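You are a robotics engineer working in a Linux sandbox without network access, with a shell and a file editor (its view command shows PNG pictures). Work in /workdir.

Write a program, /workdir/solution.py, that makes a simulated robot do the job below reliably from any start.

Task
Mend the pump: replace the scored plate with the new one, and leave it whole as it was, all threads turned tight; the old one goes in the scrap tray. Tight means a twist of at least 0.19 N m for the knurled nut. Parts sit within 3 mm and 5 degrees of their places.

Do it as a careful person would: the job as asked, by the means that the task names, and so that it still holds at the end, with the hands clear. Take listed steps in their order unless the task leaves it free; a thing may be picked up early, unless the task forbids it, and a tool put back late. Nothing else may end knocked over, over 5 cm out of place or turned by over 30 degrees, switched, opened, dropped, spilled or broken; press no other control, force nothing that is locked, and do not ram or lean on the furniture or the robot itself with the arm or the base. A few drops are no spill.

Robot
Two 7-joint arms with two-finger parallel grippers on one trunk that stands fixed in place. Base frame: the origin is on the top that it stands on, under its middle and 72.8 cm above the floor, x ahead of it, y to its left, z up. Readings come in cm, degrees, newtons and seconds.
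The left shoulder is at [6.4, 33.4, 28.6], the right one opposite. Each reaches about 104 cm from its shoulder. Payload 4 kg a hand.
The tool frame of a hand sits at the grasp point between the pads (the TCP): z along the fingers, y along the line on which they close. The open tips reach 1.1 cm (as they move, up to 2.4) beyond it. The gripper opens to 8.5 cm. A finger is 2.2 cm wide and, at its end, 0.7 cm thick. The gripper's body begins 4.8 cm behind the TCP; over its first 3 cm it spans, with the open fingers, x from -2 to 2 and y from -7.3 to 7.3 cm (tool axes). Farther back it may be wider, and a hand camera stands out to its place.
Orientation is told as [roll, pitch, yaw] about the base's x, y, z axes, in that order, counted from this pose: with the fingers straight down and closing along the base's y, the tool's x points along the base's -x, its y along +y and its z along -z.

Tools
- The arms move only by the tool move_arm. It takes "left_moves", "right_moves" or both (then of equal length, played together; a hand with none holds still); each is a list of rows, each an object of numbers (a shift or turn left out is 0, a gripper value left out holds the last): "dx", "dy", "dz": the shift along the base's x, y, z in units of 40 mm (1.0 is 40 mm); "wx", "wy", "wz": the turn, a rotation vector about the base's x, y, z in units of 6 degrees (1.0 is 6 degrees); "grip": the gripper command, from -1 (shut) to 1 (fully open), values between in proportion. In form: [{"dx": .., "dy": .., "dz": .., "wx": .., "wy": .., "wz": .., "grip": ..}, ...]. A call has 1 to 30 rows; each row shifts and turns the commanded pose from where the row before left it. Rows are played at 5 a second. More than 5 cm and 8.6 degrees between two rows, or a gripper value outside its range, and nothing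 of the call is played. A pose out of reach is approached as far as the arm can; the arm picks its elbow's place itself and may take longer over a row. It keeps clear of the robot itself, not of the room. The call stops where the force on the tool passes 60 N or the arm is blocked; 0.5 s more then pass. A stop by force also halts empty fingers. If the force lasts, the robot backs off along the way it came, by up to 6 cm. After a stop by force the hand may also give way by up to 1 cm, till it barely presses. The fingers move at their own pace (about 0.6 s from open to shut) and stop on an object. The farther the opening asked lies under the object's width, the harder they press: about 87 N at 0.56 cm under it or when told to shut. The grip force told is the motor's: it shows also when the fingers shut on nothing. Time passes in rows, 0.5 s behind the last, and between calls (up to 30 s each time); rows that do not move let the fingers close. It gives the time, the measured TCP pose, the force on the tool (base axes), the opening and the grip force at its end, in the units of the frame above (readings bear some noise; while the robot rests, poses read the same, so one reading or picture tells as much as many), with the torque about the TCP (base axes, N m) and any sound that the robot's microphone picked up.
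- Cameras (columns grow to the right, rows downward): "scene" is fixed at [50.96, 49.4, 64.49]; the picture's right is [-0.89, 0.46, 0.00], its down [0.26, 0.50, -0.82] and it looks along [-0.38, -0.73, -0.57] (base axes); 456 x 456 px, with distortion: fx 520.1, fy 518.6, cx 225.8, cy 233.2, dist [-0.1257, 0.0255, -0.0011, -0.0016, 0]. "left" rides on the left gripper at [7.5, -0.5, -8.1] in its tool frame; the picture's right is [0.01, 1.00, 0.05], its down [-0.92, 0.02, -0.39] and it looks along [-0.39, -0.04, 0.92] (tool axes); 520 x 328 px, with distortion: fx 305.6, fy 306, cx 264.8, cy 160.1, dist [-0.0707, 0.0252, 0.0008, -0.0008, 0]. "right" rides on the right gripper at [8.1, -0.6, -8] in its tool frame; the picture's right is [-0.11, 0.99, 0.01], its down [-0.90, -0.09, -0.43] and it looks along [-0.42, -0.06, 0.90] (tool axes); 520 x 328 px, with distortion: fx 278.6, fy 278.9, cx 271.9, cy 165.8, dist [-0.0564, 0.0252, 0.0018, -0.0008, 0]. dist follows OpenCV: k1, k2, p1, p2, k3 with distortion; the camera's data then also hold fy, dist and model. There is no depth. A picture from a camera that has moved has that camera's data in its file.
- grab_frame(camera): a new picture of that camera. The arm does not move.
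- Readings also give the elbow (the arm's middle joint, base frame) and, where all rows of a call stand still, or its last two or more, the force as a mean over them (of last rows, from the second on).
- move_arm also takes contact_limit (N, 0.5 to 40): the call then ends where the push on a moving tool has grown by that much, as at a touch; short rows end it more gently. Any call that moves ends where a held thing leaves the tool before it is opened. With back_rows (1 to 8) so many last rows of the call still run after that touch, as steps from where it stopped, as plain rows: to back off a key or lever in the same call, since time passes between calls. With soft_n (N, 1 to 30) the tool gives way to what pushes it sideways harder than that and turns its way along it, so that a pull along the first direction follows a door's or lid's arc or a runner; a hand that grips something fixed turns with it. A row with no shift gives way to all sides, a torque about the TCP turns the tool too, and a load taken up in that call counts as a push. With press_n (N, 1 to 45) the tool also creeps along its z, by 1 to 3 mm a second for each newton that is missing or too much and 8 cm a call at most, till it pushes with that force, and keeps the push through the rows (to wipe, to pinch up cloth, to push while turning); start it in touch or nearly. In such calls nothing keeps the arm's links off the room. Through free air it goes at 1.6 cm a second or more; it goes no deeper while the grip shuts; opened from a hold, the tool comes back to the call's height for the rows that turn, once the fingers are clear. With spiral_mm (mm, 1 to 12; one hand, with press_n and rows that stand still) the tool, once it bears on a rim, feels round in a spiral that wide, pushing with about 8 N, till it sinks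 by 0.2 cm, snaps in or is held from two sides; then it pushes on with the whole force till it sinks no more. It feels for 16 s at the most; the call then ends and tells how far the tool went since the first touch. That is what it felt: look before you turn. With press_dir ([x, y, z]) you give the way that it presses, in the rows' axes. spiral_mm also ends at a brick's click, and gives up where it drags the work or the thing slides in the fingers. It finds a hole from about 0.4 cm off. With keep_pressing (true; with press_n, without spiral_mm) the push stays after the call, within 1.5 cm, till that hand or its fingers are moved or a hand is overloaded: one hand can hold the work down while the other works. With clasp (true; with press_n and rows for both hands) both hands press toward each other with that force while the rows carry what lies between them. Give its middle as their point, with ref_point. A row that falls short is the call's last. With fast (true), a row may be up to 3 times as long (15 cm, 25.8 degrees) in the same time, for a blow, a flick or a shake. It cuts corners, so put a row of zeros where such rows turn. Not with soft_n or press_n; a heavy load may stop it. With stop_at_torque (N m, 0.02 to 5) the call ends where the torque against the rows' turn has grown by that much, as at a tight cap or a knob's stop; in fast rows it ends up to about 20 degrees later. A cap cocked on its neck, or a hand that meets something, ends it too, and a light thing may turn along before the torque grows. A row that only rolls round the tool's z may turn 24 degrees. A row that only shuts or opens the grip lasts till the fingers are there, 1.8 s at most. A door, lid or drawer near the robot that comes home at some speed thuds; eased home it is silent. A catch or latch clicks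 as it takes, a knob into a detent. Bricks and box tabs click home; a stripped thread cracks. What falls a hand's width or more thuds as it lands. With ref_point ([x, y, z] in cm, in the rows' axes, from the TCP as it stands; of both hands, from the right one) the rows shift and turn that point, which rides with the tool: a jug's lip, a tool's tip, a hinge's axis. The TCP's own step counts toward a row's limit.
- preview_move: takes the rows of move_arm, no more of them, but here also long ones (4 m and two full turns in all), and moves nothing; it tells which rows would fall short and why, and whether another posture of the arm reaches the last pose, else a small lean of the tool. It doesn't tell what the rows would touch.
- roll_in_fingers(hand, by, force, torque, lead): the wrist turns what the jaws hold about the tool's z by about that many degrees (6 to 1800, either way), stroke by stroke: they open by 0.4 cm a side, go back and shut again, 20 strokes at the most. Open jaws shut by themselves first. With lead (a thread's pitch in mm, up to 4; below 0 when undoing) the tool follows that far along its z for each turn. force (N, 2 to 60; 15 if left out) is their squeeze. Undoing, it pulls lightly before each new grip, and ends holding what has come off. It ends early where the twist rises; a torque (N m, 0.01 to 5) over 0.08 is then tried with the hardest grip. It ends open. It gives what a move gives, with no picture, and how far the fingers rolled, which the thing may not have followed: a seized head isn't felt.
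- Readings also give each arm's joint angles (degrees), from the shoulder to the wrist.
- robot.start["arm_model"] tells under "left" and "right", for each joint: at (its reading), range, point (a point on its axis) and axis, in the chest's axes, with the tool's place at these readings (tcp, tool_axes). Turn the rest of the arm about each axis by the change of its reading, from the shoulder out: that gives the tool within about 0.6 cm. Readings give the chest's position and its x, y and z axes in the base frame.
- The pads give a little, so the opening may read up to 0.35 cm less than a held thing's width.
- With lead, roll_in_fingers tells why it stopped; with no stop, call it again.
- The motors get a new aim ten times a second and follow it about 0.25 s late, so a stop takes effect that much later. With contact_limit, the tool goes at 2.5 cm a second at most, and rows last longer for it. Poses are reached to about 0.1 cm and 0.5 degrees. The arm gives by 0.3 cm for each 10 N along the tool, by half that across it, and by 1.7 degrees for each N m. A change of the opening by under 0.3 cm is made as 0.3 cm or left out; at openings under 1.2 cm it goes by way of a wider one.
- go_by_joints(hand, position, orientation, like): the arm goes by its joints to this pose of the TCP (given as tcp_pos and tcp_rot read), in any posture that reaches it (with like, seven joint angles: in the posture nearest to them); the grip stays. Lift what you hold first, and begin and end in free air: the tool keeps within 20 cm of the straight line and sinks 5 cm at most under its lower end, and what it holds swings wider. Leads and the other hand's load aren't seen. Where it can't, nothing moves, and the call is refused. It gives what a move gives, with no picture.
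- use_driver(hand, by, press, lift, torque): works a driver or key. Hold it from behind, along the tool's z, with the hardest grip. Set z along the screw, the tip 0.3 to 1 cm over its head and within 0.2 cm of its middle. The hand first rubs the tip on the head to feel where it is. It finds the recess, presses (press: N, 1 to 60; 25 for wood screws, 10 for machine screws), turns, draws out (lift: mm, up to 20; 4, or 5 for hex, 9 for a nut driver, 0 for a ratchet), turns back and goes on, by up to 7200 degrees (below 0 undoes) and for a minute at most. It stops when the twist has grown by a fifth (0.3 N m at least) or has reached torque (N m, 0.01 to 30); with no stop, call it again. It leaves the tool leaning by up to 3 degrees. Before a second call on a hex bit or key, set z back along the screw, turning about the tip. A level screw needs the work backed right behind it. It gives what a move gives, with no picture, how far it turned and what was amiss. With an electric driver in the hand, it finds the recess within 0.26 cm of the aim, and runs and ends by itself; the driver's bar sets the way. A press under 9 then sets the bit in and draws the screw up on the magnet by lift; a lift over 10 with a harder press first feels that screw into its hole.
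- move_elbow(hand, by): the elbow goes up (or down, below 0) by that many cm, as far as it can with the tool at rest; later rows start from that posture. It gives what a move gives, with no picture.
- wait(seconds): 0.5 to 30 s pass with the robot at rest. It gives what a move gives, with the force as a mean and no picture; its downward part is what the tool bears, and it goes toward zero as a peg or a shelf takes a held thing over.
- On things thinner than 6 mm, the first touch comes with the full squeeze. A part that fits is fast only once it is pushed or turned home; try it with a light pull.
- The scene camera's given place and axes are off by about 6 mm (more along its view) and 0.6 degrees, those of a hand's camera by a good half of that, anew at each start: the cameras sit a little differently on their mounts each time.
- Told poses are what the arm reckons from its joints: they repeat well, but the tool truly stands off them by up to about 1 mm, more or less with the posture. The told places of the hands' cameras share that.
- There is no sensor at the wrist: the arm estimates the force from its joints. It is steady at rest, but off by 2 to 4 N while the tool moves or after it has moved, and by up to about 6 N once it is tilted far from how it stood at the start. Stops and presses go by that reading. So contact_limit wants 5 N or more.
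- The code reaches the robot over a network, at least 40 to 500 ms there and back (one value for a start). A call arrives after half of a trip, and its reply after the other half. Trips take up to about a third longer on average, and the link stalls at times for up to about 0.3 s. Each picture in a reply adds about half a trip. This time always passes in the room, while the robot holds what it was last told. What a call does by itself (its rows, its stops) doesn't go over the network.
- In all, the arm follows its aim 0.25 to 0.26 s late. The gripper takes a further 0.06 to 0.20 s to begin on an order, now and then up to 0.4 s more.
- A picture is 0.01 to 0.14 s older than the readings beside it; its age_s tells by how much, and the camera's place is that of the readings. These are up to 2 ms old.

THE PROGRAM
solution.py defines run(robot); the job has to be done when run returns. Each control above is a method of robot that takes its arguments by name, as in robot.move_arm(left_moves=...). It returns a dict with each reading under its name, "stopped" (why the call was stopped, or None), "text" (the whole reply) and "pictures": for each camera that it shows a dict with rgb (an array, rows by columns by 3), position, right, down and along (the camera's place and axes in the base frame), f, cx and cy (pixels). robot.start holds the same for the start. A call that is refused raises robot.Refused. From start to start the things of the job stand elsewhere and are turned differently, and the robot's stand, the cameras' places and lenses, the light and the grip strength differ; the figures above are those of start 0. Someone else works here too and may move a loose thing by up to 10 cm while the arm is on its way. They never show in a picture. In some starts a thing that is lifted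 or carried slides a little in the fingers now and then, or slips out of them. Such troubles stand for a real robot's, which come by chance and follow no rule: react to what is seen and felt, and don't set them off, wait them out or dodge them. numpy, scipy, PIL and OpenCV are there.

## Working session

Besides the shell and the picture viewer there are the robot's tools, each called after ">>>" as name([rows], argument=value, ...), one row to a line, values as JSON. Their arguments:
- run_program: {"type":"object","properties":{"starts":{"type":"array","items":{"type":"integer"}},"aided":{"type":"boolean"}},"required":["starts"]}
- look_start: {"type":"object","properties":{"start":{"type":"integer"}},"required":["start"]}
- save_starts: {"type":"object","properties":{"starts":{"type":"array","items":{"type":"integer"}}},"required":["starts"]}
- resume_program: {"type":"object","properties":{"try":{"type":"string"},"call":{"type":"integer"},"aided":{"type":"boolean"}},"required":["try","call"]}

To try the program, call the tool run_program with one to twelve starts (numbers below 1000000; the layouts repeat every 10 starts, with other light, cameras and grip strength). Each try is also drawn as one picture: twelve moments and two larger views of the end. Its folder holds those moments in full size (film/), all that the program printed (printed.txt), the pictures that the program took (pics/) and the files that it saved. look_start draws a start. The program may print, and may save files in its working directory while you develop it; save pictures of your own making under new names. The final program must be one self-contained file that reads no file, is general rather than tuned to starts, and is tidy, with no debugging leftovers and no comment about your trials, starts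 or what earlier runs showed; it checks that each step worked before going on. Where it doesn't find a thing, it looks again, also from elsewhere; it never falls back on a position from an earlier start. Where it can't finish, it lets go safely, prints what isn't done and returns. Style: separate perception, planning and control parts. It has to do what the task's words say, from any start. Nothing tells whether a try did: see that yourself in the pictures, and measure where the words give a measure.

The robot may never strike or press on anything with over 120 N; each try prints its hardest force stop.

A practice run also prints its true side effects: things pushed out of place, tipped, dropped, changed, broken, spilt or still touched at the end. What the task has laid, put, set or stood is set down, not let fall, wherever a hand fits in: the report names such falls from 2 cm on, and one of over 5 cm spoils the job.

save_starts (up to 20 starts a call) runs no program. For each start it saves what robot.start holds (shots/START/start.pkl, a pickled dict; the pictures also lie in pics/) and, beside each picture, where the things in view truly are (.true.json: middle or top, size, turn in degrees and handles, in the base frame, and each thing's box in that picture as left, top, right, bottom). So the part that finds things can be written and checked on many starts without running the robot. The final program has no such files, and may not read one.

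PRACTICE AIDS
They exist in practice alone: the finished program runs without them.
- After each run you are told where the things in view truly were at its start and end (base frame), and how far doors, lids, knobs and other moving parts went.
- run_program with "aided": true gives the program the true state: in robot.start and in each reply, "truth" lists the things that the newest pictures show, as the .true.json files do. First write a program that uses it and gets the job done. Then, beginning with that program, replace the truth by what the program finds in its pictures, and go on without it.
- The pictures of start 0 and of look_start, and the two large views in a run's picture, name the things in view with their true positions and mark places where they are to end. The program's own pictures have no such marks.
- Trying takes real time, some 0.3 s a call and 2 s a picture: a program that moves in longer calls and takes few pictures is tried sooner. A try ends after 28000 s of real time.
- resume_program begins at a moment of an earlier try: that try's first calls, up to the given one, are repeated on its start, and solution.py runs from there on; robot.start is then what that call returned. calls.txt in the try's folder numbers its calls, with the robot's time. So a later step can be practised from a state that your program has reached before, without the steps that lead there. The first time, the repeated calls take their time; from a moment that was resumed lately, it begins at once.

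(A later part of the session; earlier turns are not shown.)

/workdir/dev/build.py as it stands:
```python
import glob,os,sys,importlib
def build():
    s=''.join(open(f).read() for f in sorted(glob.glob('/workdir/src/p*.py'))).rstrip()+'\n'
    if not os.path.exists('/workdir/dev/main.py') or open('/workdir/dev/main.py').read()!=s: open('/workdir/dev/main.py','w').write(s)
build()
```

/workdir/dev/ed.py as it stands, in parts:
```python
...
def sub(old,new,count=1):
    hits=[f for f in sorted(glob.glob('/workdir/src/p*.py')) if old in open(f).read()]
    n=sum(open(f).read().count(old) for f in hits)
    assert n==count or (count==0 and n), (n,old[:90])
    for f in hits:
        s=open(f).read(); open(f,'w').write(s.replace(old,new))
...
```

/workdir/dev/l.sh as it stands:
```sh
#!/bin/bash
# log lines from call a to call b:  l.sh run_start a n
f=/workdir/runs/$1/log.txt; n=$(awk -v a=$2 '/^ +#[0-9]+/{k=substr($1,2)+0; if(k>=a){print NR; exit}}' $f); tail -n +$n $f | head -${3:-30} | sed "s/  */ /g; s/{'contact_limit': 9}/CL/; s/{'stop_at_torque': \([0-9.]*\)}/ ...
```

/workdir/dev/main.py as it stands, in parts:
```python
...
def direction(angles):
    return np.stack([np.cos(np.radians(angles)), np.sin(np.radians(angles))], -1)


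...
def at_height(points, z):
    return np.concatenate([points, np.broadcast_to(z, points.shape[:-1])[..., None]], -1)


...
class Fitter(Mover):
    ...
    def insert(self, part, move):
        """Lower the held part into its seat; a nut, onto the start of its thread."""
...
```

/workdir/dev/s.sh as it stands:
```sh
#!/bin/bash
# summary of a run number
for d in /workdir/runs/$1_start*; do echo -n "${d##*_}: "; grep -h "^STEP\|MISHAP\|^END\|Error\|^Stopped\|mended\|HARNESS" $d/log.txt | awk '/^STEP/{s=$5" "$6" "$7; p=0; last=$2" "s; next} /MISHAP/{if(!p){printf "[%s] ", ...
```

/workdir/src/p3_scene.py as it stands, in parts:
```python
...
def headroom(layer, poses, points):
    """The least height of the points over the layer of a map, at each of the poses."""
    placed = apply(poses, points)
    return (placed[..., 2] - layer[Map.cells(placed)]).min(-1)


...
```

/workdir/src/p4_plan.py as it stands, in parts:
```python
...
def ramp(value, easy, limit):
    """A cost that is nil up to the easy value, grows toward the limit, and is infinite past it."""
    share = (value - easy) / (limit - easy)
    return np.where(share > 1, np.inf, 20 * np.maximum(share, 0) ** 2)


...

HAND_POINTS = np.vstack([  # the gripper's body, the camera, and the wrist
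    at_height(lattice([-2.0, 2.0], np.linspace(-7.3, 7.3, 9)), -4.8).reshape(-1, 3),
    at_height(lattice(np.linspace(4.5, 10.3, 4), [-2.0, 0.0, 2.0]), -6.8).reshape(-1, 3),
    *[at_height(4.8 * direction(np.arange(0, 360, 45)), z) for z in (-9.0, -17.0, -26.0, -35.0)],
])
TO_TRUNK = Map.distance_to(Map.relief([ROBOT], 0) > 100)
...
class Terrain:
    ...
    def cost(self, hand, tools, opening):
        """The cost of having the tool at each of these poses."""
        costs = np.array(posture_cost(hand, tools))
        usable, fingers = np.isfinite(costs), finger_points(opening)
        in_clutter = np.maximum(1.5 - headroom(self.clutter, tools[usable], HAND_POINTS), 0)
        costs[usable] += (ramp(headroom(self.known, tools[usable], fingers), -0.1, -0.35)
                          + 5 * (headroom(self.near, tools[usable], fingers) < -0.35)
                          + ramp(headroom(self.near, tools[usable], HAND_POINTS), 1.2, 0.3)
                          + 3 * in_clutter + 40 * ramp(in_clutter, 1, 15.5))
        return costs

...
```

View /workdir/dev/a.png

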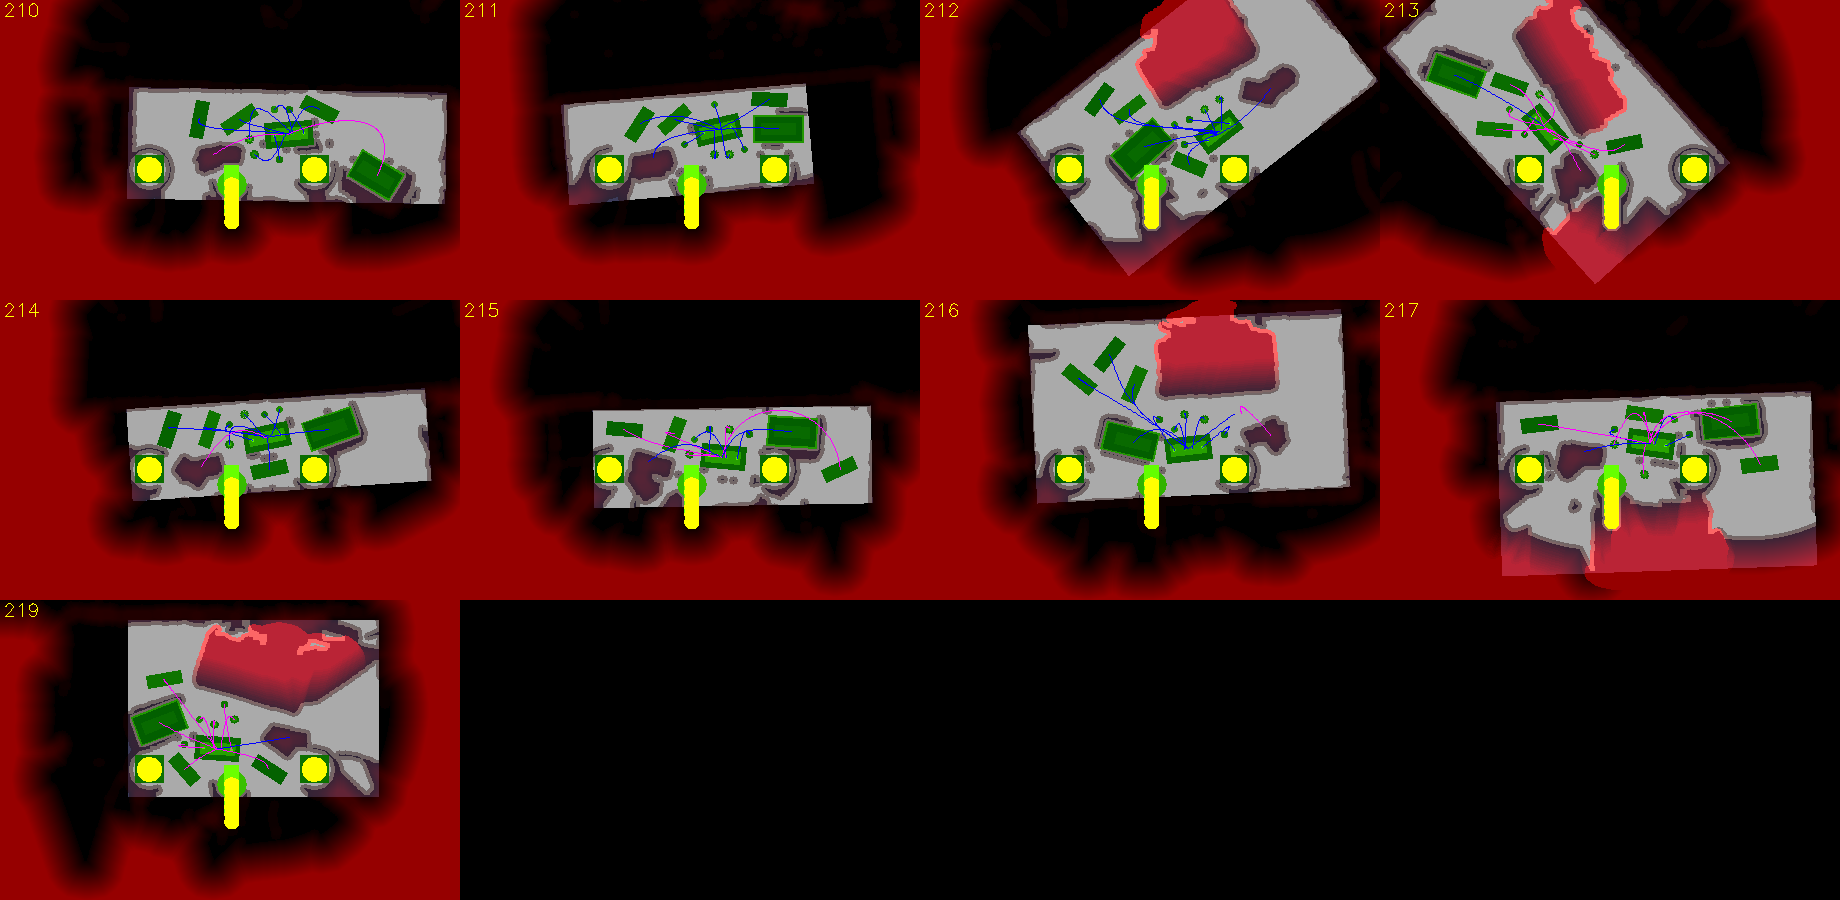

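```bash
cd /workdir; grep -n "in_clutter" src/p4_plan.py; grep -n "all but hidden" src/p3_scene.py; python - <<'E'
import sys; sys.path.insert(0,'dev')
from ed import *
sub("""        in_clutter = np.maximum(1.5 - headroom(self.clutter, tools[usable], HAND_POINTS), 0)
""","""        hand_in, wrist_in = (np.maximum(1.5 - headroom(self.clutter, tools[usable], points), 0)
                             for points in (HAND_POINTS, WRIST_POINTS))
""")
sub("""                          + 3 * in_clutter + 40 * ramp(in_clutter, 1, 15.5))""",
"""                          + 4 * hand_in + ramp(hand_in, 9.5, 15.5) + 5 * wrist_in ** 2)""")
sub("""HAND_POINTS = np.vstack([  # the gripper's body, the camera, and the wrist
""","""WRIST_POINTS = np.vstack([at_height(4.8 * direction(np.arange(0, 360, 45)), z) for z in (-9.0, -17.0, -26.0, -35.0)])
HAND_POINTS = np.vstack([  # the gripper's body, the camera, and the wrist
""")
sub("""    *[at_height(4.8 * direction(np.arange(0, 360, 45)), z) for z in (-9.0, -17.0, -26.0, -35.0)],
""","""    WRIST_POINTS,
""")
E
(time python dev/simplan.py 023 210 212 213 215 216 217 219) 2>&1 | cut -c1-420
```

```text
79:        in_clutter = np.maximum(1.5 - headroom(self.clutter, tools[usable], HAND_POINTS), 0)
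83:                          + 3 * in_clutter + 40 * ramp(in_clutter, 1, 15.5))
463:            if len(view.edges_of(part.shape, part.pose, around)) < 36:  # it is all but hidden from here
210 station 0 left d=[0. 0.] coup:l25 firs:l19 seco:l28 cove:l32(5,5) seal:l31(10,10) idle:l20 driv:l25 gear:l10 scor:r73(20,20) new:r59(20,20) gear:l25 driv:l0 idle:l0 seal:l13(10,10) cove:l8(5,5) seco:l0 firs:l0 coup:l0 8s
212 station 31 left d=[5.4 0. ] coup:l19 firs:l18 seco:l16 cove:l22 seal:l34(5,5) idle:l13 driv:l11 gear:l24 scor:l8(5,5) new:l87(33,40) gear:l6 driv:l0 idle:l0 seal:l8(5,5) cove:l4 seco:l0 firs:l0 coup:l0 10s
213 station 39 right d=[9. 0.] coup:r36(15,15) firs:r24 seco:r25 cove:r53(20,20) seal:r46(5,5) idle:r30 driv:r28 gear:r40(20,20) scor:l66(25,25) new:r59(7,5) gear:r29(20,20) driv:r0 idle:r0 seal:r9(5,5) cove:r28(20,20) seco:r1 firs:r0 coup:r20(15,15) 11s
215 station 2 left d=[0. 0.] coup:l33 firs:l27 seco:l21 cove:r67(10,10) seal:r36(10,10) idle:r47(15,15) driv:r42(15,15) gear:r31(10,10) scor:l39(10,10) new:r63(12,10) gear:r15(10,10) driv:r20(15,15) idle:r25(15,15) seal:r14(10,10) cove:r14(10,10) seco:l25 firs:l0 coup:l1 6s
216 station 29 left d=[4.2 0. ] coup:l20 firs:l14 seco:l17 cove:l30 seal:l25 idle:l16 driv:l14 gear:l17 scor:l12(5,5) new:r183(33,25)>l25 gear:l0 driv:l0 idle:l0 seal:l0 cove:l1 seco:l0 firs:l0 coup:l0 7s
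217 station 26 left d=[2.1 0. ] coup:l23 firs:l22 seco:l22 cove:r66(10,10) seal:r45(10,10) idle:r42(15,15) driv:r42(15,15) gear:r31(15,15) scor:r19(15,15) new:r34(12,15) gear:r20(15,15) driv:r20(15,15) idle:r23(15,15) seal:r18(10,10) cove:r17(10,10) seco:l25 firs:l0 coup:l0 7s
219 station 0 right d=[0. 0.] coup:r18 firs:r21 seco:r19 cove:r37 seal:r38(20,20) idle:r13 driv:r14 gear:r20 scor:r0 new:l46(13,0) gear:l6 driv:l7 idle:l0 seal:l16 cove:r40 seco:r0 firs:r0 coup:r0 6s

real	0m55.458s
user	0m55.315s
sys	0m0.256s
```

```bash
cd /workdir; python dev/build.py; cat > solution.py <<'E'
import sys; sys.path.insert(0,'/workdir/dev'); import shim
def steps(rep,L):
    off=[s for s in L if s[0]=='take off the coupling']; on=[s for s in L if s[0]=='fit the coupling']
    return L[:3]+(off+on)*2+L[-2:]
def run(robot): shim.run(robot,most=30,drops=0.9,steps=steps)
E
```

```text
(no output)
```

>>> run_program(starts=[222,223,227,225], aided=true)

```text
start 222: the program ran to its end; ended at 884 s after 451 calls; force stops 0; side effects: none; picture: runs/024_start222/film.png
truly, at the start (base frame, cm): new plate middle [39.9, -49.8, 0.9], turned -53.0 degrees; gear case middle [18.0, -31.3, 4.1], turned -52.0 degrees; idler gear middle [18.9, -32.4, 4.9], turned -34.0 degrees; pump cover middle [18.0, -31.3, 6.0], turned -52.0 degrees; shaft coupling middle [17.2, -30.2, 8.1], turned -52.0 degrees; knurled nut middle [14.6, -26.9, 7.3], turned -52.0 degrees; knurled nut middle [21.4, -35.7, 7.4], turned 108.0 degrees; scored plate middle [18.0, -31.3, 3.1], turned -52.0 degrees; scrap tray top [14.6, 4.2, -0.2], turned -48.0 degrees; pump leaflet middle [50.2, -18.2, 12.4], turned -60.0 degrees; plate rest middle [36.7, -42.9, 0.2], turned -102.0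 degrees
truly, at the end (base frame, cm): new plate middle [39.9, -49.8, 0.9], turned -53.0 degrees; gear case middle [18.1, -31.4, 4.1], turned -52.0 degrees; drive gear middle [17.3, -30.3, 6.1], turned -51.0 degrees; idler gear middle [19.0, -32.5, 4.9], turned -34.0 degrees; seal plate middle [18.1, -31.4, 5.1], turned -52.0 degrees; pump cover middle [18.1, -31.4, 6.0], turned -52.0 degrees; shaft coupling middle [17.3, -30.3, 8.1], turned 70.0 degrees; knurled nut middle [14.7, -27.0, 7.3], turned -52.0 degrees; knurled nut middle [21.5, -35.7, 7.4], turned 108.0 degrees; scored plate middle [18.1, -31.4, 3.1], turned -52.0 degrees; scrap tray top [14.5, 4.2, -0.2], turned -48.0 degrees

start 223: the simulator could not run this start; take another

start 227: the program ran to its end; ended at 872 s after 437 calls; force stops 0; side effects: none; picture: runs/024_start227/film.png
truly, at the start (base frame, cm): new plate middle [12.8, 11.4, 1.5], turned 81.0 degrees; gear case middle [14.9, -17.1, 4.9], turned 82.0 degrees; pump cover middle [14.9, -17.1, 6.8], turned 82.0 degrees; shaft coupling middle [14.7, -18.6, 9.1], turned 82.0 degrees; knurled nut middle [14.1, -23.0, 8.5], turned 178.0 degrees; knurled nut middle [15.7, -11.3, 8.3], turned -108.0 degrees; scrap tray middle [25.4, -47.1, 1.6], turned 96.0 degrees
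truly, at the end (base frame, cm): new plate middle [12.8, 11.4, 1.5], turned 81.0 degrees; gear case middle [15.1, -17.0, 4.9], turned 82.0 degrees; drive gear middle [14.9, -18.4, 6.9], turned 82.0 degrees; seal plate middle [15.1, -17.0, 5.9], turned 82.0 degrees; pump cover middle [15.0, -17.0, 6.8], turned 82.0 degrees; shaft coupling middle [14.8, -18.5, 9.1], turned 82.0 degrees; knurled nut middle [14.3, -22.8, 8.5], turned 178.0 degrees; knurled nut middle [15.9, -11.1, 8.3], turned -108.0 degrees; scored plate middle [15.1, -17.0, 3.7], turned 82.0 degrees; scrap tray top [25.4, -47.1, 0.2], turned 96.0 degrees

start 225: the program ran to its end; ended at 612 s after 312 calls; force stops 0; side effects: none; picture: runs/024_start225/film.png
truly, at the start (base frame, cm): new plate middle [7.5, 16.1, 0.7], turned 82.0 degrees; gear case middle [10.9, -12.4, 4.4], turned 85.0 degrees; pump cover middle [10.9, -12.4, 6.2], turned 85.0 degrees; shaft coupling middle [10.8, -13.8, 8.3], turned 85.0 degrees; knurled nut middle [10.5, -18.0, 7.7], turned -93.0 degrees; knurled nut middle [11.4, -6.8, 7.5], turned 85.0 degrees; scrap tray top [20.9, -40.1, 0.0], turned 86.0 degrees; scrap tray middle [20.9, -40.1, 1.3], turned 86.0 degrees
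truly, at the end (base frame, cm): new plate middle [7.5, 16.1, 0.7], turned 82.0 degrees; gear case middle [10.9, -12.4, 4.4], turned 85.0 degrees; drive gear middle [10.8, -13.8, 6.3], turned 85.0 degrees; idler gear middle [11.1, -11.0, 5.2], turned 103.0 degrees; seal plate middle [10.9, -12.4, 5.4], turned 85.0 degrees; pump cover middle [10.9, -12.4, 6.2], turned 85.0 degrees; shaft coupling middle [10.8, -13.8, 8.3], turned -35.0 degrees; knurled nut middle [10.5, -18.0, 7.7], turned -93.0 degrees; knurled nut middle [11.4, -6.8, 7.5], turned 85.0 degrees; scored plate middle [10.9, -12.4, 3.3], turned 85.0 degrees; scrap tray top [20.9, -40.1, 0.0], turned 86.0 degrees
```

```bash
cd /workdir; bash dev/s.sh 024; grep -h "locate\|INJECT" runs/024_start*/log.txt | sed 's/  */ /g' | cut -c1-230
```

```text
start222: [take_off coupling ]  #103 a part slipped out of the fingers;[fit coupling ]  #155 a part slipped out of the fingers; #209 something is in the way of the coupling;[take_off coupling ]  #262 a part slipped out of the fingers; #303 the fingers didn't get round the coupling; #337 the arm has no way to where it is needed; #344 the arm was stopped; #346 the arm has no way to where it is needed;[fit coupling ]  #372 a part slipped out of the fingers; The pump is mended. last #449 withdraw   | END t=884 real=953
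start225: [take_off coupling ]  #90 a part slipped out of the fingers;[fit coupling ]  #136 a part slipped out of the fingers;[fit coupling ]  #229 a part slipped out of the fingers; The pump is mended. last #310 withdraw   | END t=612 real=565
start227: [take_off coupling ]  #140 a part slipped out of the fingers;[fit coupling ]  #190 a part slipped out of the fingers;[take_off coupling ]  #288 a part slipped out of the fingers;[fit coupling ]  #341 a part slipped out of the fingers; The pump is mended. last #435 withdraw   | END t=872 real=872
 090_left.png locate new plate 1 22 | 0.85 (39.84,-49.82,0.58 h127.3 t9.4) ERR [-0.02 -0.03 -0.03] yaw 0.3 truetilt 9 | 0.23 (37.53,-43.46,-0.53 h78.7 t0.0) ERR [-2.37 6.34 -1.13] yaw -48.3 truetilt 9 2s
INJECTED DROP
 148_left.png locate coupling 4 22 | 0.55 (31.37,-8.66,-0.56 h15.6 t0.0) ERR [0.07 0.04 0.02] yaw 0.6 truetilt 0 | 0.29 (37.11,-13.02,2.44 h-107.2 t180.0) ERR [ 5.81 -4.32 0.06] yaw -2.2 truetilt 0 10s
 166_left.png locate coupling 4 1.5 | 0.61 (31.37,-8.65,-0.56 h15.6 t0.0) ERR [0.07 0.05 0.02] yaw 0.6 truetilt 0 8s
INJECTED DROP
 206_left.png locate coupling 4 22 | 0.58 (30.40,-25.76,0.66 h172.6 t90.0) ERR [0.04 0.02 0.06] yaw -5.4 truetilt 90 | 0.28 (32.64,-4.62,0.66 h-2.7 t90.0) ERR [ 4.31 19.11 0.06] yaw 59.3 truetilt 90 11s
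 222_left.png locate coupling 4 1.5 | 0.61 (30.40,-25.77,0.65 h168.5 t90.0) ERR [0.04 0.01 0.05] yaw -9.5 truetilt 90 12s
INJECTED DROP
 321_left.png locate coupling 4 22 | 0.60 (23.15,-20.47,1.38 h176.7 t83.4) ERR [-0.02 0. 0.05] yaw -34.3 truetilt 89 | 0.32 (38.56,-18.10,1.39 h31.9 t82.8) ERR [18.27 2.84 0.08] yaw -59.1 truetilt 89 13s
 337_left.png locate coupling 4 1.5 | 0.58 (23.16,-20.48,1.45 h179.0 t85.6) ERR [-0.02 -0.02 0.06] yaw -32.0 truetilt 89 14s
INJECTED DROP
 436_left.png locate coupling 4 22 | 0.52 (15.25,-16.45,-0.56 h64.7 t0.0) ERR [ 0.05 -0.05 0.02] yaw 1.7 truetilt 0 11s
 452_left.png locate coupling 4 1.5 | 0.63 (15.21,-16.47,-0.55 h-57.5 t0.0) ERR [ 0.01 -0.07 0.04] yaw -0.5 truetilt 0 11s
 095_left.png locate new plate 1 22 | 0.88 (7.45,16.14,0.47 h82.2 t20.0) ERR [0.05 0.03 0.05] yaw 0.2 truetilt 20 | 0.21 (3.21,19.16,-0.33 h29.0 t0.0) ERR [-4.29 3.06 -0.73] yaw -53.0 truetilt 20 2s
INJECTED DROP
 133_left.png locate coupling 4 22 | 0.58 (21.92,-4.06,-0.38 h65.3 t0.0) ERR [ 0.02 0.04 -0.08] yaw 2.3 truetilt 0 10s
 149_left.png locate coupling 4 1.5 | 0.60 (21.92,-4.05,-0.37 h63.5 t0.0) ERR [ 0.02 0.05 -0.07] yaw 0.5 truetilt 0 9s
INJECTED DROP
 184_left.png locate coupling 4 22 | 0.58 (22.07,-16.14,-0.37 h-154.5 t0.0) ERR [-0.03 -0.04 -0.08] yaw -0.5 truetilt 0 13s
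 200_left.png locate coupling 4 1.5 | 0.62 (22.08,-16.14,-0.37 h85.5 t0.0) ERR [-0.02 -0.04 -0.07] yaw -0.5 truetilt 0 10s
INJECTED DROP
 285_left.png locate coupling 4 22 | 0.56 (20.78,-17.10,0.83 h2.1 t90.0) ERR [ 0.05 -0.05 0.03] yaw -43.9 truetilt 90 | 0.30 (13.34,-29.88,0.84 h30.0 t90.0) ERR [ -8.38 -13.27 0.04] yaw -16.0 truetilt 90 12s
 302_left.png locate coupling 4 1.5 | 0.60 (20.76,-17.08,0.82 h1.9 t90.0) ERR [ 0.03 -0.02 0.02] yaw -44.1 truetilt 90 11s
 089_right.png locate new plate 1 22 | 0.48 (12.67,11.43,1.21 h-98.6 t10.2) ERR [-0.09 -0.01 0.03] yaw 0.4 truetilt 12 | 0.33 (7.02,12.85,7.49 h31.3 t90.0) ERR [-5.47 1.55 5.99] yaw -49.7 truetilt 12 | 0.24 (9.58,13.80,-0.18 h132.
 101_right.png locate new plate 4 22 | 0.69 (12.76,11.43,1.00 h81.5 t9.9) ERR [-0.01 -0.02 -0.19] yaw 0.5 truetilt 12 | 0.24 (9.64,13.87,-0.38 h132.6 t5.8) ERR [-3.18 2.44 -1.56] yaw 51.6 truetilt 12 7s
INJECTED DROP
 191_left.png locate coupling 4 22 | 0.58 (24.56,-18.90,-0.20 h46.0 t0.0) ERR [ 0.06 -0. -0.02] yaw -0.0 truetilt 0 13s
 207_left.png locate coupling 4 1.5 | 0.62 (24.56,-18.89,-0.20 h46.2 t0.0) ERR [ 0.06 0.01 -0.02] yaw 0.2 truetilt 0 11s
INJECTED DROP
 248_left.png locate coupling 4 22 | 0.54 (17.02,-17.15,8.66 h27.0 t90.0) ERR [ 0. -0.08 -0.04] yaw 32.0 truetilt 91 | 0.24 (14.74,-38.01,1.11 h-133.2 t90.0) ERR [ -5.3 -21.91 -7.59] yaw -8.2 truetilt 91 | 0.23 (9.15,-29.01,1.11 h
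 263_left.png locate coupling 4 1.5 | 0.59 (17.01,-17.15,8.64 h35.4 t90.0) ERR [-0.01 -0.07 -0.06] yaw 40.4 truetilt 91 14s
INJECTED DROP
 351_left.png locate coupling 4 22 | 0.59 (22.71,-30.46,-0.20 h8.2 t0.0) ERR [ 0.01 -0.06 -0.01] yaw 0.2 truetilt 0 | 0.23 (11.57,-25.34,1.12 h-21.9 t90.0) ERR [-11.43 3.5 -0.28] yaw -29.9 truetilt 0 12s
 368_left.png locate coupling 4 1.5 | 0.62 (22.74,-30.46,-0.20 h129.1 t0.0) ERR [ 0.04 -0.06 -0.01] yaw 1.1 truetilt 0 11s
INJECTED DROP
 403_left.png locate coupling 4 22 | 0.55 (25.00,-22.08,1.11 h44.1 t90.0) ERR [ 0.05 -0.03 0.01] yaw -13.9 truetilt 90 | 0.26 (16.51,-36.26,1.12 h91.1 t90.0) ERR [ -9.22 -14.84 0.02] yaw 33.1 truetilt 90 13s
 418_left.png locate coupling 4 1.5 | 0.57 (24.98,-22.09,1.08 h43.9 t90.0) ERR [ 0.03 -0.03 -0.02] yaw -14.1 truetilt 90 12s
```

```bash
cd /workdir; bash dev/l.sh 024_start222 196 22; echo ....; bash dev/l.sh 024_start222 294 72
```

```text
 #196 402.5 l 2 [28.34 -23.95 6.38] [-15.5 -14.6 -28 ] F [-0 -0 -0] Mz 0.34 w 4.01 0.0 q [42 52 -42 93 59 33 96] 
 #197 405.0 l 9 CL [28.33 -23.79 2.53] [-15.5 -14.6 -27.5] F [-1 -1 1] Mz 0.34 w 4.01 0.0 q [45 55 -37 95 64 28 91] 
 232 spot coupling True 0.52/0.55/0.49x11 loose (30.35,-25.69,0.66 h-70.8 t89.9) ERR [-0.01 0.08 0.06] yaw -8.8 tt 90 0.2s
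 #199 406.6 l 2 [28.37 -23.89 2.45] [-15.8 -14.2 -27.4] F [-1 -0 1] Mz 0.33 w 4.01 0.0 q [44 56 -38 94 63 28 92] 
 #200 408.0 l 2 [28.38 -23.88 2.46] [-15.8 -14.2 -27.4] F [-1 -0 2] Mz 0.34 w 2.4 27.0 q [44 55 -38 94 63 28 92] 
 #201 410.1 l 7 CL [28.38 -23.92 4.63] [-15.8 -14.2 -27.4] F [-2 1 0] Mz 0.25 w 2.4 26.8 q [43 54 -40 94 61 31 95] 
 236 spot_held coupling True 0.49/0.51/0.51x2 held (30.40,-25.69,2.82 h-69.8 t89.8) ERR [0.02 0.07 0.03] yaw -7.8 tt 90 0.0s
 plan move coupling seat Move(73,left,bench,(25.75,-14.74,-0.28 h80.2 t14.0)) 1.6s
 put coupling Move(73,left,bench,(25.75,-14.74,-0.28 h80.2 t14.0))
 set_down coupling Move(73,left,bench,(25.75,-14.74,-0.28 h80.2 t14.0))
 #203 414.4 l move_elbow {'by': 15} [28.39 -23.94 4.66] [-15.8 -14.2 -27.4] F [0 -2 2] Mz 0.07 w 2.4 26.7 q [56 48 -16 94 24 20 122] ['left hand out of reach, approached 
 #205 421.3 l 30 [32.46 -20.14 6.24] [-29.8 48 97.6] F [-3 1 0] Mz 0.28 w 2.4 27.0 q [86 51 13 123 -29 -43 18] 
 #206 423.4 l 7 [24.89 -13.88 4.25] [-1 61 133.3] F [-4 -1 -2] Mz 0.66 w 2.4 26.7 q [90 60 1 136 -40 -73 -12] 
 242 spot_held coupling True 0.56/0.57/0.57x2 held (25.73,-14.73,1.28 h79.8 t14.2) ERR [-0.02 0 0.12] yaw -1.2 tt 14 0.0s
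 #208 425.4 l 7 CL [24.97 -13.91 3.58] [-0.8 60.6 133.7] F [-2 -1 1] Mz 0.34 w 2.4 26.7 q [90 61 1 136 -39 -73 -12] STOP stopped in row 5 (left hand): force 
 #209 426.7 l 5 CL [24.93 -13.92 3.6 ] [-0.4 60.8 134.3] F [-1 1 3] Mz 0.27 w 2.4 26.8 q [90 61 1 136 -40 -73 -13] STOP stopped in row 3 (left hand): force 
MISHAP #209 something is in the way of the coupling
 recover
 #210 428.1 l 3 CL [24.85 -13.97 4.09] [0 61.5 134.6] F [-4 -0 -1] Mz 0.62 w 2.4 26.9 q [91 61 1 136 -40 -74 -13] 
 look_at_pump
 look_at [21.02 -26.71 3.65] 28 None
 #212 435.0 l 28 [36.33 -22.57 16.1 ] [-0.2 0.1 120.1] F [0 -0 -1] Mz 0.14 w 2.4 27.8 q [81 58 55 55 -44 85 21] 
....
 #295 583.9 l 17 [22.24 -17.57 11.76] [0 0.2 -134.7] F [2 1 -0] Mz 0.02 w 8.52 0.1 q [97 46 45 85 -35 63 -90] 
 337 locate coupling 4 1.5 | 0.58 (23.16,-20.48,1.45 h179.0 t85.6) ERR [-0.02 -0.02 0.06] yaw -32.0 tt 89 14s
 plan move coupling bench Move(233,left,bench,(7.30,-17.02,-0.00 h89.0 t28.0)) 4.5s
 pick coupling Move(233,left,bench,(7.30,-17.02,-0.00 h89.0 t28.0))
 close_on coupling (-0.09,2.06,1.09 h92.5 t90.0)
 #297 604.8 l move_elbow {'by': 15} [22.24 -17.58 11.85] [0 0.2 -134.8] F [3 0 1] Mz 0.07 w 8.52 0.0 q [88 42 26 85 -20 58 -101] ['left hand out of reach, approached as f
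 #299 611.7 l 30 [22.16 -19.46 9.2 ] [-30.1 4.1 1.1] F [-2 -1 2] Mz 0.26 w 8.52 0.0 q [41 41 -34 112 45 8 72] 
 #300 613.2 l 2 [22.17 -19.45 9.18] [-30 4.2 1.2] F [-2 -1 2] Mz 0.28 w 3.29 0.0 q [41 41 -34 112 45 8 72] 
 343 spot coupling True 0.47/0.54/0.41x11 loose (23.10,-20.45,1.46 h-61.4 t85.8) ERR [-0.08 0.03 0.06] yaw -32.4 tt 89 0.2s
 #302 615.6 l 13 CL [22.12 -19.44 7.44] [-30.4 4.2 0.9] F [-0 0 0] Mz 0.06 w 3.29 0.1 q [44 42 -29 113 46 3 71] STOP stopped in row 6 (left hand): force 
 #303 616.8 l 10 CL [22.18 -19.48 7.44] [-30 4.2 1 ] F [-0 0 1] Mz 0.1 w 3.29 0.1 q [43 43 -30 112 46 5 71] STOP stopped in row 3 (left hand): force 
MISHAP #303 the fingers didn't get round the coupling
 recover
 #304 618.1 l 3 [22.22 -19.45 9.15] [-29.9 4.2 1 ] F [-1 0 1] Mz 0.12 w 3.29 0.0 q [41 42 -34 112 45 8 72] 
 plan move coupling bench Move(303,left,bench,(20.97,-12.07,0.64 h148.6 t90.0)) 6.3s
 pick coupling Move(303,left,bench,(20.97,-12.07,0.64 h148.6 t90.0))
 close_on coupling (0.37,1.67,-0.12 h-102.6 t67.5)
 #305 628.4 l move_elbow {'by': 15} [22.21 -19.46 9.15] [-29.9 4.2 1 ] F [-0 -2 0] Mz -0.1 w 3.29 0.1 q [50 38 -20 112 -33 7 147] ['left hand out of reach, approached as 
 #307 634.3 l 25 [23.32 -20.04 9.5 ] [16.6 -26 174.8] F [1 0 0] Mz 0.07 w 3.29 0.0 q [72 50 29 84 -57 71 -19] 
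 #308 635.4 l 2 [23.31 -20.03 9.49] [16.6 -26 174.7] F [0 0 0] Mz 0.06 w 3.29 0.0 q [72 50 29 84 -57 71 -19] 
 351 spot coupling True 0.68/0.68/0.68x1 loose (23.18,-20.47,1.46 h-60.6 t86.1) ERR [-0 -0.02 0.06] yaw -31.6 tt 89 0.0s
 #310 636.8 l 2 [23.4 -20.02 9.61] [16.6 -25.5 175.8] F [1 -2 1] Mz -0.14 w 3.29 0.1 q [72 50 30 84 -57 70 -20] 
 #311 640.5 l 15 CL [23.35 -19.95 3.07] [16.5 -25.5 175.8] F [2 -0 2] Mz 0.25 w 3.29 0.1 q [71 56 27 86 -61 65 -14] 
 354 spot coupling True 0.62/0.62/0.62x1 loose (23.14,-20.44,1.45 h-60.3 t86.3) ERR [-0.03 0.01 0.04] yaw -31.3 tt 89 0.0s
 #313 642.1 l 2 [23.39 -20.01 3.16] [16.6 -25.5 175.2] F [2 -0 2] Mz 0.24 w 2.4 33.3 q [71 56 27 86 -61 65 -14] 
 #314 647.0 l 21 CL [23.35 -20.01 10.74] [16.4 -25.8 175.4] F [1 0 1] Mz 0.14 w 2.4 32.8 q [72 49 30 84 -56 71 -21] 
 358 spot_held coupling True 0.56/0.56/0.52x2 held (23.09,-20.42,9.02 h-60.2 t85.9) ERR [0.01 0.01 0.03] yaw -31.2 tt 88 0.0s
 plan move coupling bench Move(190,left,bench,(20.99,-12.08,0.63 h149.8 t90.0)) 5.7s
 put coupling Move(190,left,bench,(20.99,-12.08,0.63 h149.8 t90.0))
 set_down coupling Move(190,left,bench,(20.99,-12.08,0.63 h149.8 t90.0))
 #316 654.7 l move_elbow {'by': 15} [23.37 -20.02 10.74] [16.4 -25.7 175.4] F [0 -1 2] Mz 0.01 w 2.4 33.1 q [62 47 11 83 -44 63 -28] ['left hand out of reach, approached 
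 #318 660.0 l 22 [20.91 -12.17 5.78] [0.5 -22.5 45.8] F [3 0 0] Mz 0.04 w 2.4 33.4 q [84 49 2 85 18 62 41] 
 362 spot_held coupling True 0.41/0.48/0.23x19 held (21.09,-11.98,3.88 h149.7 t89.8) ERR [0.11 0.09 -0.11] yaw -48.3 tt 93 0.1s
 #320 661.5 l 2 [20.78 -12.26 5.61] [0.1 -22.1 46.5] F [1 2 -1] Mz 0.01 w 2.4 33.1 q [84 49 2 86 18 61 41] 
 #321 664.6 l 12 CL [20.77 -12.25 2.45] [-0.2 -22.6 46.6] F [1 0 1] Mz -0.09 w 2.4 33.5 q [84 52 2 86 18 58 39] 
 #322 666.1 l 2 [20.77 -12.25 2.45] [-0.2 -22.6 46.6] F [1 0 1] Mz -0.1 w 4.8 0.1 q [84 52 2 86 18 58 39] 
 #323 667.6 l 4 [20.78 -12.27 5.94] [-0.2 -22.6 46.6] F [1 0 -1] Mz 0.11 w 4.8 0.0 q [84 49 2 85 18 62 40] 
 367 spot coupling True 0.11/0.69/0.63x14 loose (20.23,-11.59,0.65 h103.7 t90.0) ERR [-0.03 -0.03 0.05] yaw 27.7 tt 90 0.2s
 plan move coupling bench Move(104,left,bench,(10.00,-15.00,-0.57 h43.7 t0.0)) 1.0s
 pick coupling Move(104,left,bench,(10.00,-15.00,-0.57 h43.7 t0.0))
 close_on coupling (-0.72,1.14,2.62 h122.3 t120.0)
 #326 675.3 l 25 [22.09 -9.65 5.88] [0 -29.9 -134.3] F [0 -0 2] Mz 0.05 w 4.8 0.1 q [58 40 12 113 -62 44 -42] 
 #327 676.5 l 2 [22.08 -9.73 5.91] [0 -29.9 -133.9] F [-0 -0 2] Mz 0.08 w 3.29 0.0 q [58 40 12 113 -62 44 -42] 
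 371 spot coupling True 0.61/0.61/0.61x1 loose (20.29,-11.60,0.65 h104.2 t90.1) ERR [0.02 -0.03 0.05] yaw 28.2 tt 90 0.0s
 #329 679.4 l 9 CL [22.08 -9.71 1.99] [0.2 -30.1 -134.4] F [0 -2 2] Mz 0.2 w 3.29 0.1 q [56 46 10 114 -68 41 -34] 
 373 spot coupling True 0.69/0.69/0.69x1 loose (20.29,-11.56,0.64 h104.7 t90.1) ERR [0.02 0.01 0.04] yaw 28.7 tt 90 0.0s
 #331 680.7 l 2 [22.06 -9.71 2 ] [0.2 -30.1 -133.9] F [0 -1 1] Mz 0.22 w 3.29 0.0 q [56 46 10 114 -68 40 -34] 
 #332 681.8 l 2 [22.18 -9.59 1.99] [-0.1 -30.5 -133.7] F [-1 -0 3] Mz 0.27 w 3.29 0.0 q [56 46 10 114 -68 41 -34] 
 #333 682.9 l 2 [22.1 -9.71 1.98] [-0.2 -29.8 -133.7] F [1 -1 1] Mz 0.15 w 3.29 0.2 q [57 46 10 114 -68 41 -36] 
 #334 684.4 l 2 [22.11 -9.71 2.07] [-0.1 -29.8 -133.7] F [0 0 3] Mz 0.17 w 2.4 33.2 q [57 46 10 114 -68 41 -36] 
 #335 687.1 l 10 CL [22.05 -9.71 5.21] [-0.1 -29.8 -133.7] F [0 1 0] Mz 0.05 w 2.4 32.7 q [58 41 12 113 -63 43 -41] 
 380 spot_held coupling True 0.57/0.60/0.60x2 held (20.26,-11.59,3.79 h104.8 t90.1) ERR [0.09 -0.02 -0.02] yaw 26.8 tt 90 0.0s
 plan move coupling bench Move(46,left,bench,(12.00,-15.00,-0.57 h44.8 t0.0)) 0.7s
 put coupling Move(46,left,bench,(12.00,-15.00,-0.57 h44.8 t0.0))
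 set_down coupling Move(46,left,bench,(12.00,-15.00,-0.57 h44.8 t0.0))
 PREVIEW left hand would fall short: row 19 (row 19: the arm would meet the robot's body; short by 1.6 cm and 7.0 degrees; another posture of the arm reaches the last pos
MISHAP #337 the arm has no way to where it is needed
 recover
 look_at_pump
 look_at [21 -26.73 3.66] 28 None
 #339 692.2 l 14 [13.04 -13.05 16.07] [0.1 -0.3 -135 ] F [2 1 -1] Mz 0.04 w 2.4 32.9 q [108 34 41 97 -25 59 -103] 
 384 spot_pump True 0.68/0.68/0.64x2 (21.00,-26.77,-0.52 h-52.3 t0.0) ERR [-0 -0.07 0.06] yaw -0.3 tt 0 0.1s
 plan move coupling bench Move(39,left,bench,(10.00,-13.00,-0.57 h-76.7 t0.0)) 0.5s
 put coupling Move(39,left,bench,(10.00,-13.00,-0.57 h-76.7 t0.0))
 set_down coupling Move(39,left,bench,(10.00,-13.00,-0.57 h-76.7 t0.0))
 #341 694.8 l move_elbow {'by': 15} [13.06 -13.06 16.09] [0.1 -0.3 -135 ] F [4 0 -0] Mz -0.03 w 2.4 33.3 q [96 30 22 96 -13 56 -114] ['left hand out of reach, approached 
 #343 701.7 l 30 [13.35 -11.91 4.5 ] [37.6 29.7 95.2] F [1 -3 2] Mz -0.34 w 2.4 33.2 q [16 67 -55 115 9 17 39] 
 #344 702.8 l 7 [13 -12.11 4.78] [34.7 33.4 90.1] F [-1 -2 -0] Mz -0.08 w 2.4 33.0 q [16 67 -56 115 11 16 42] STOP stopped in row 2 (left hand): the arm was blocked (uppe
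MISHAP #344 the arm was stopped
 recover
 plan move coupling bench Move(44,left,bench,(8.00,-15.00,-0.57 h43.3 t0.0)) 0.6s
 put coupling Move(44,left,bench,(8.00,-15.00,-0.57 h43.3 t0.0))
```

```bash
cd /workdir; python dev/build.py; rm -rf /tmp/src_025; cp -r src /tmp/src_025; cat > solution.py <<'E'
import sys; sys.path.insert(0,'/workdir/dev'); import shim
def run(robot): shim.run(robot,most=45)
E
df -h /workdir | tail -1; free -m | head -2
```

```text
/dev/vda        252G  5.0G   77G   7% /
               total        used        free      shared  buff/cache   available
Mem:            3984         312        3719          13         153        3671
```

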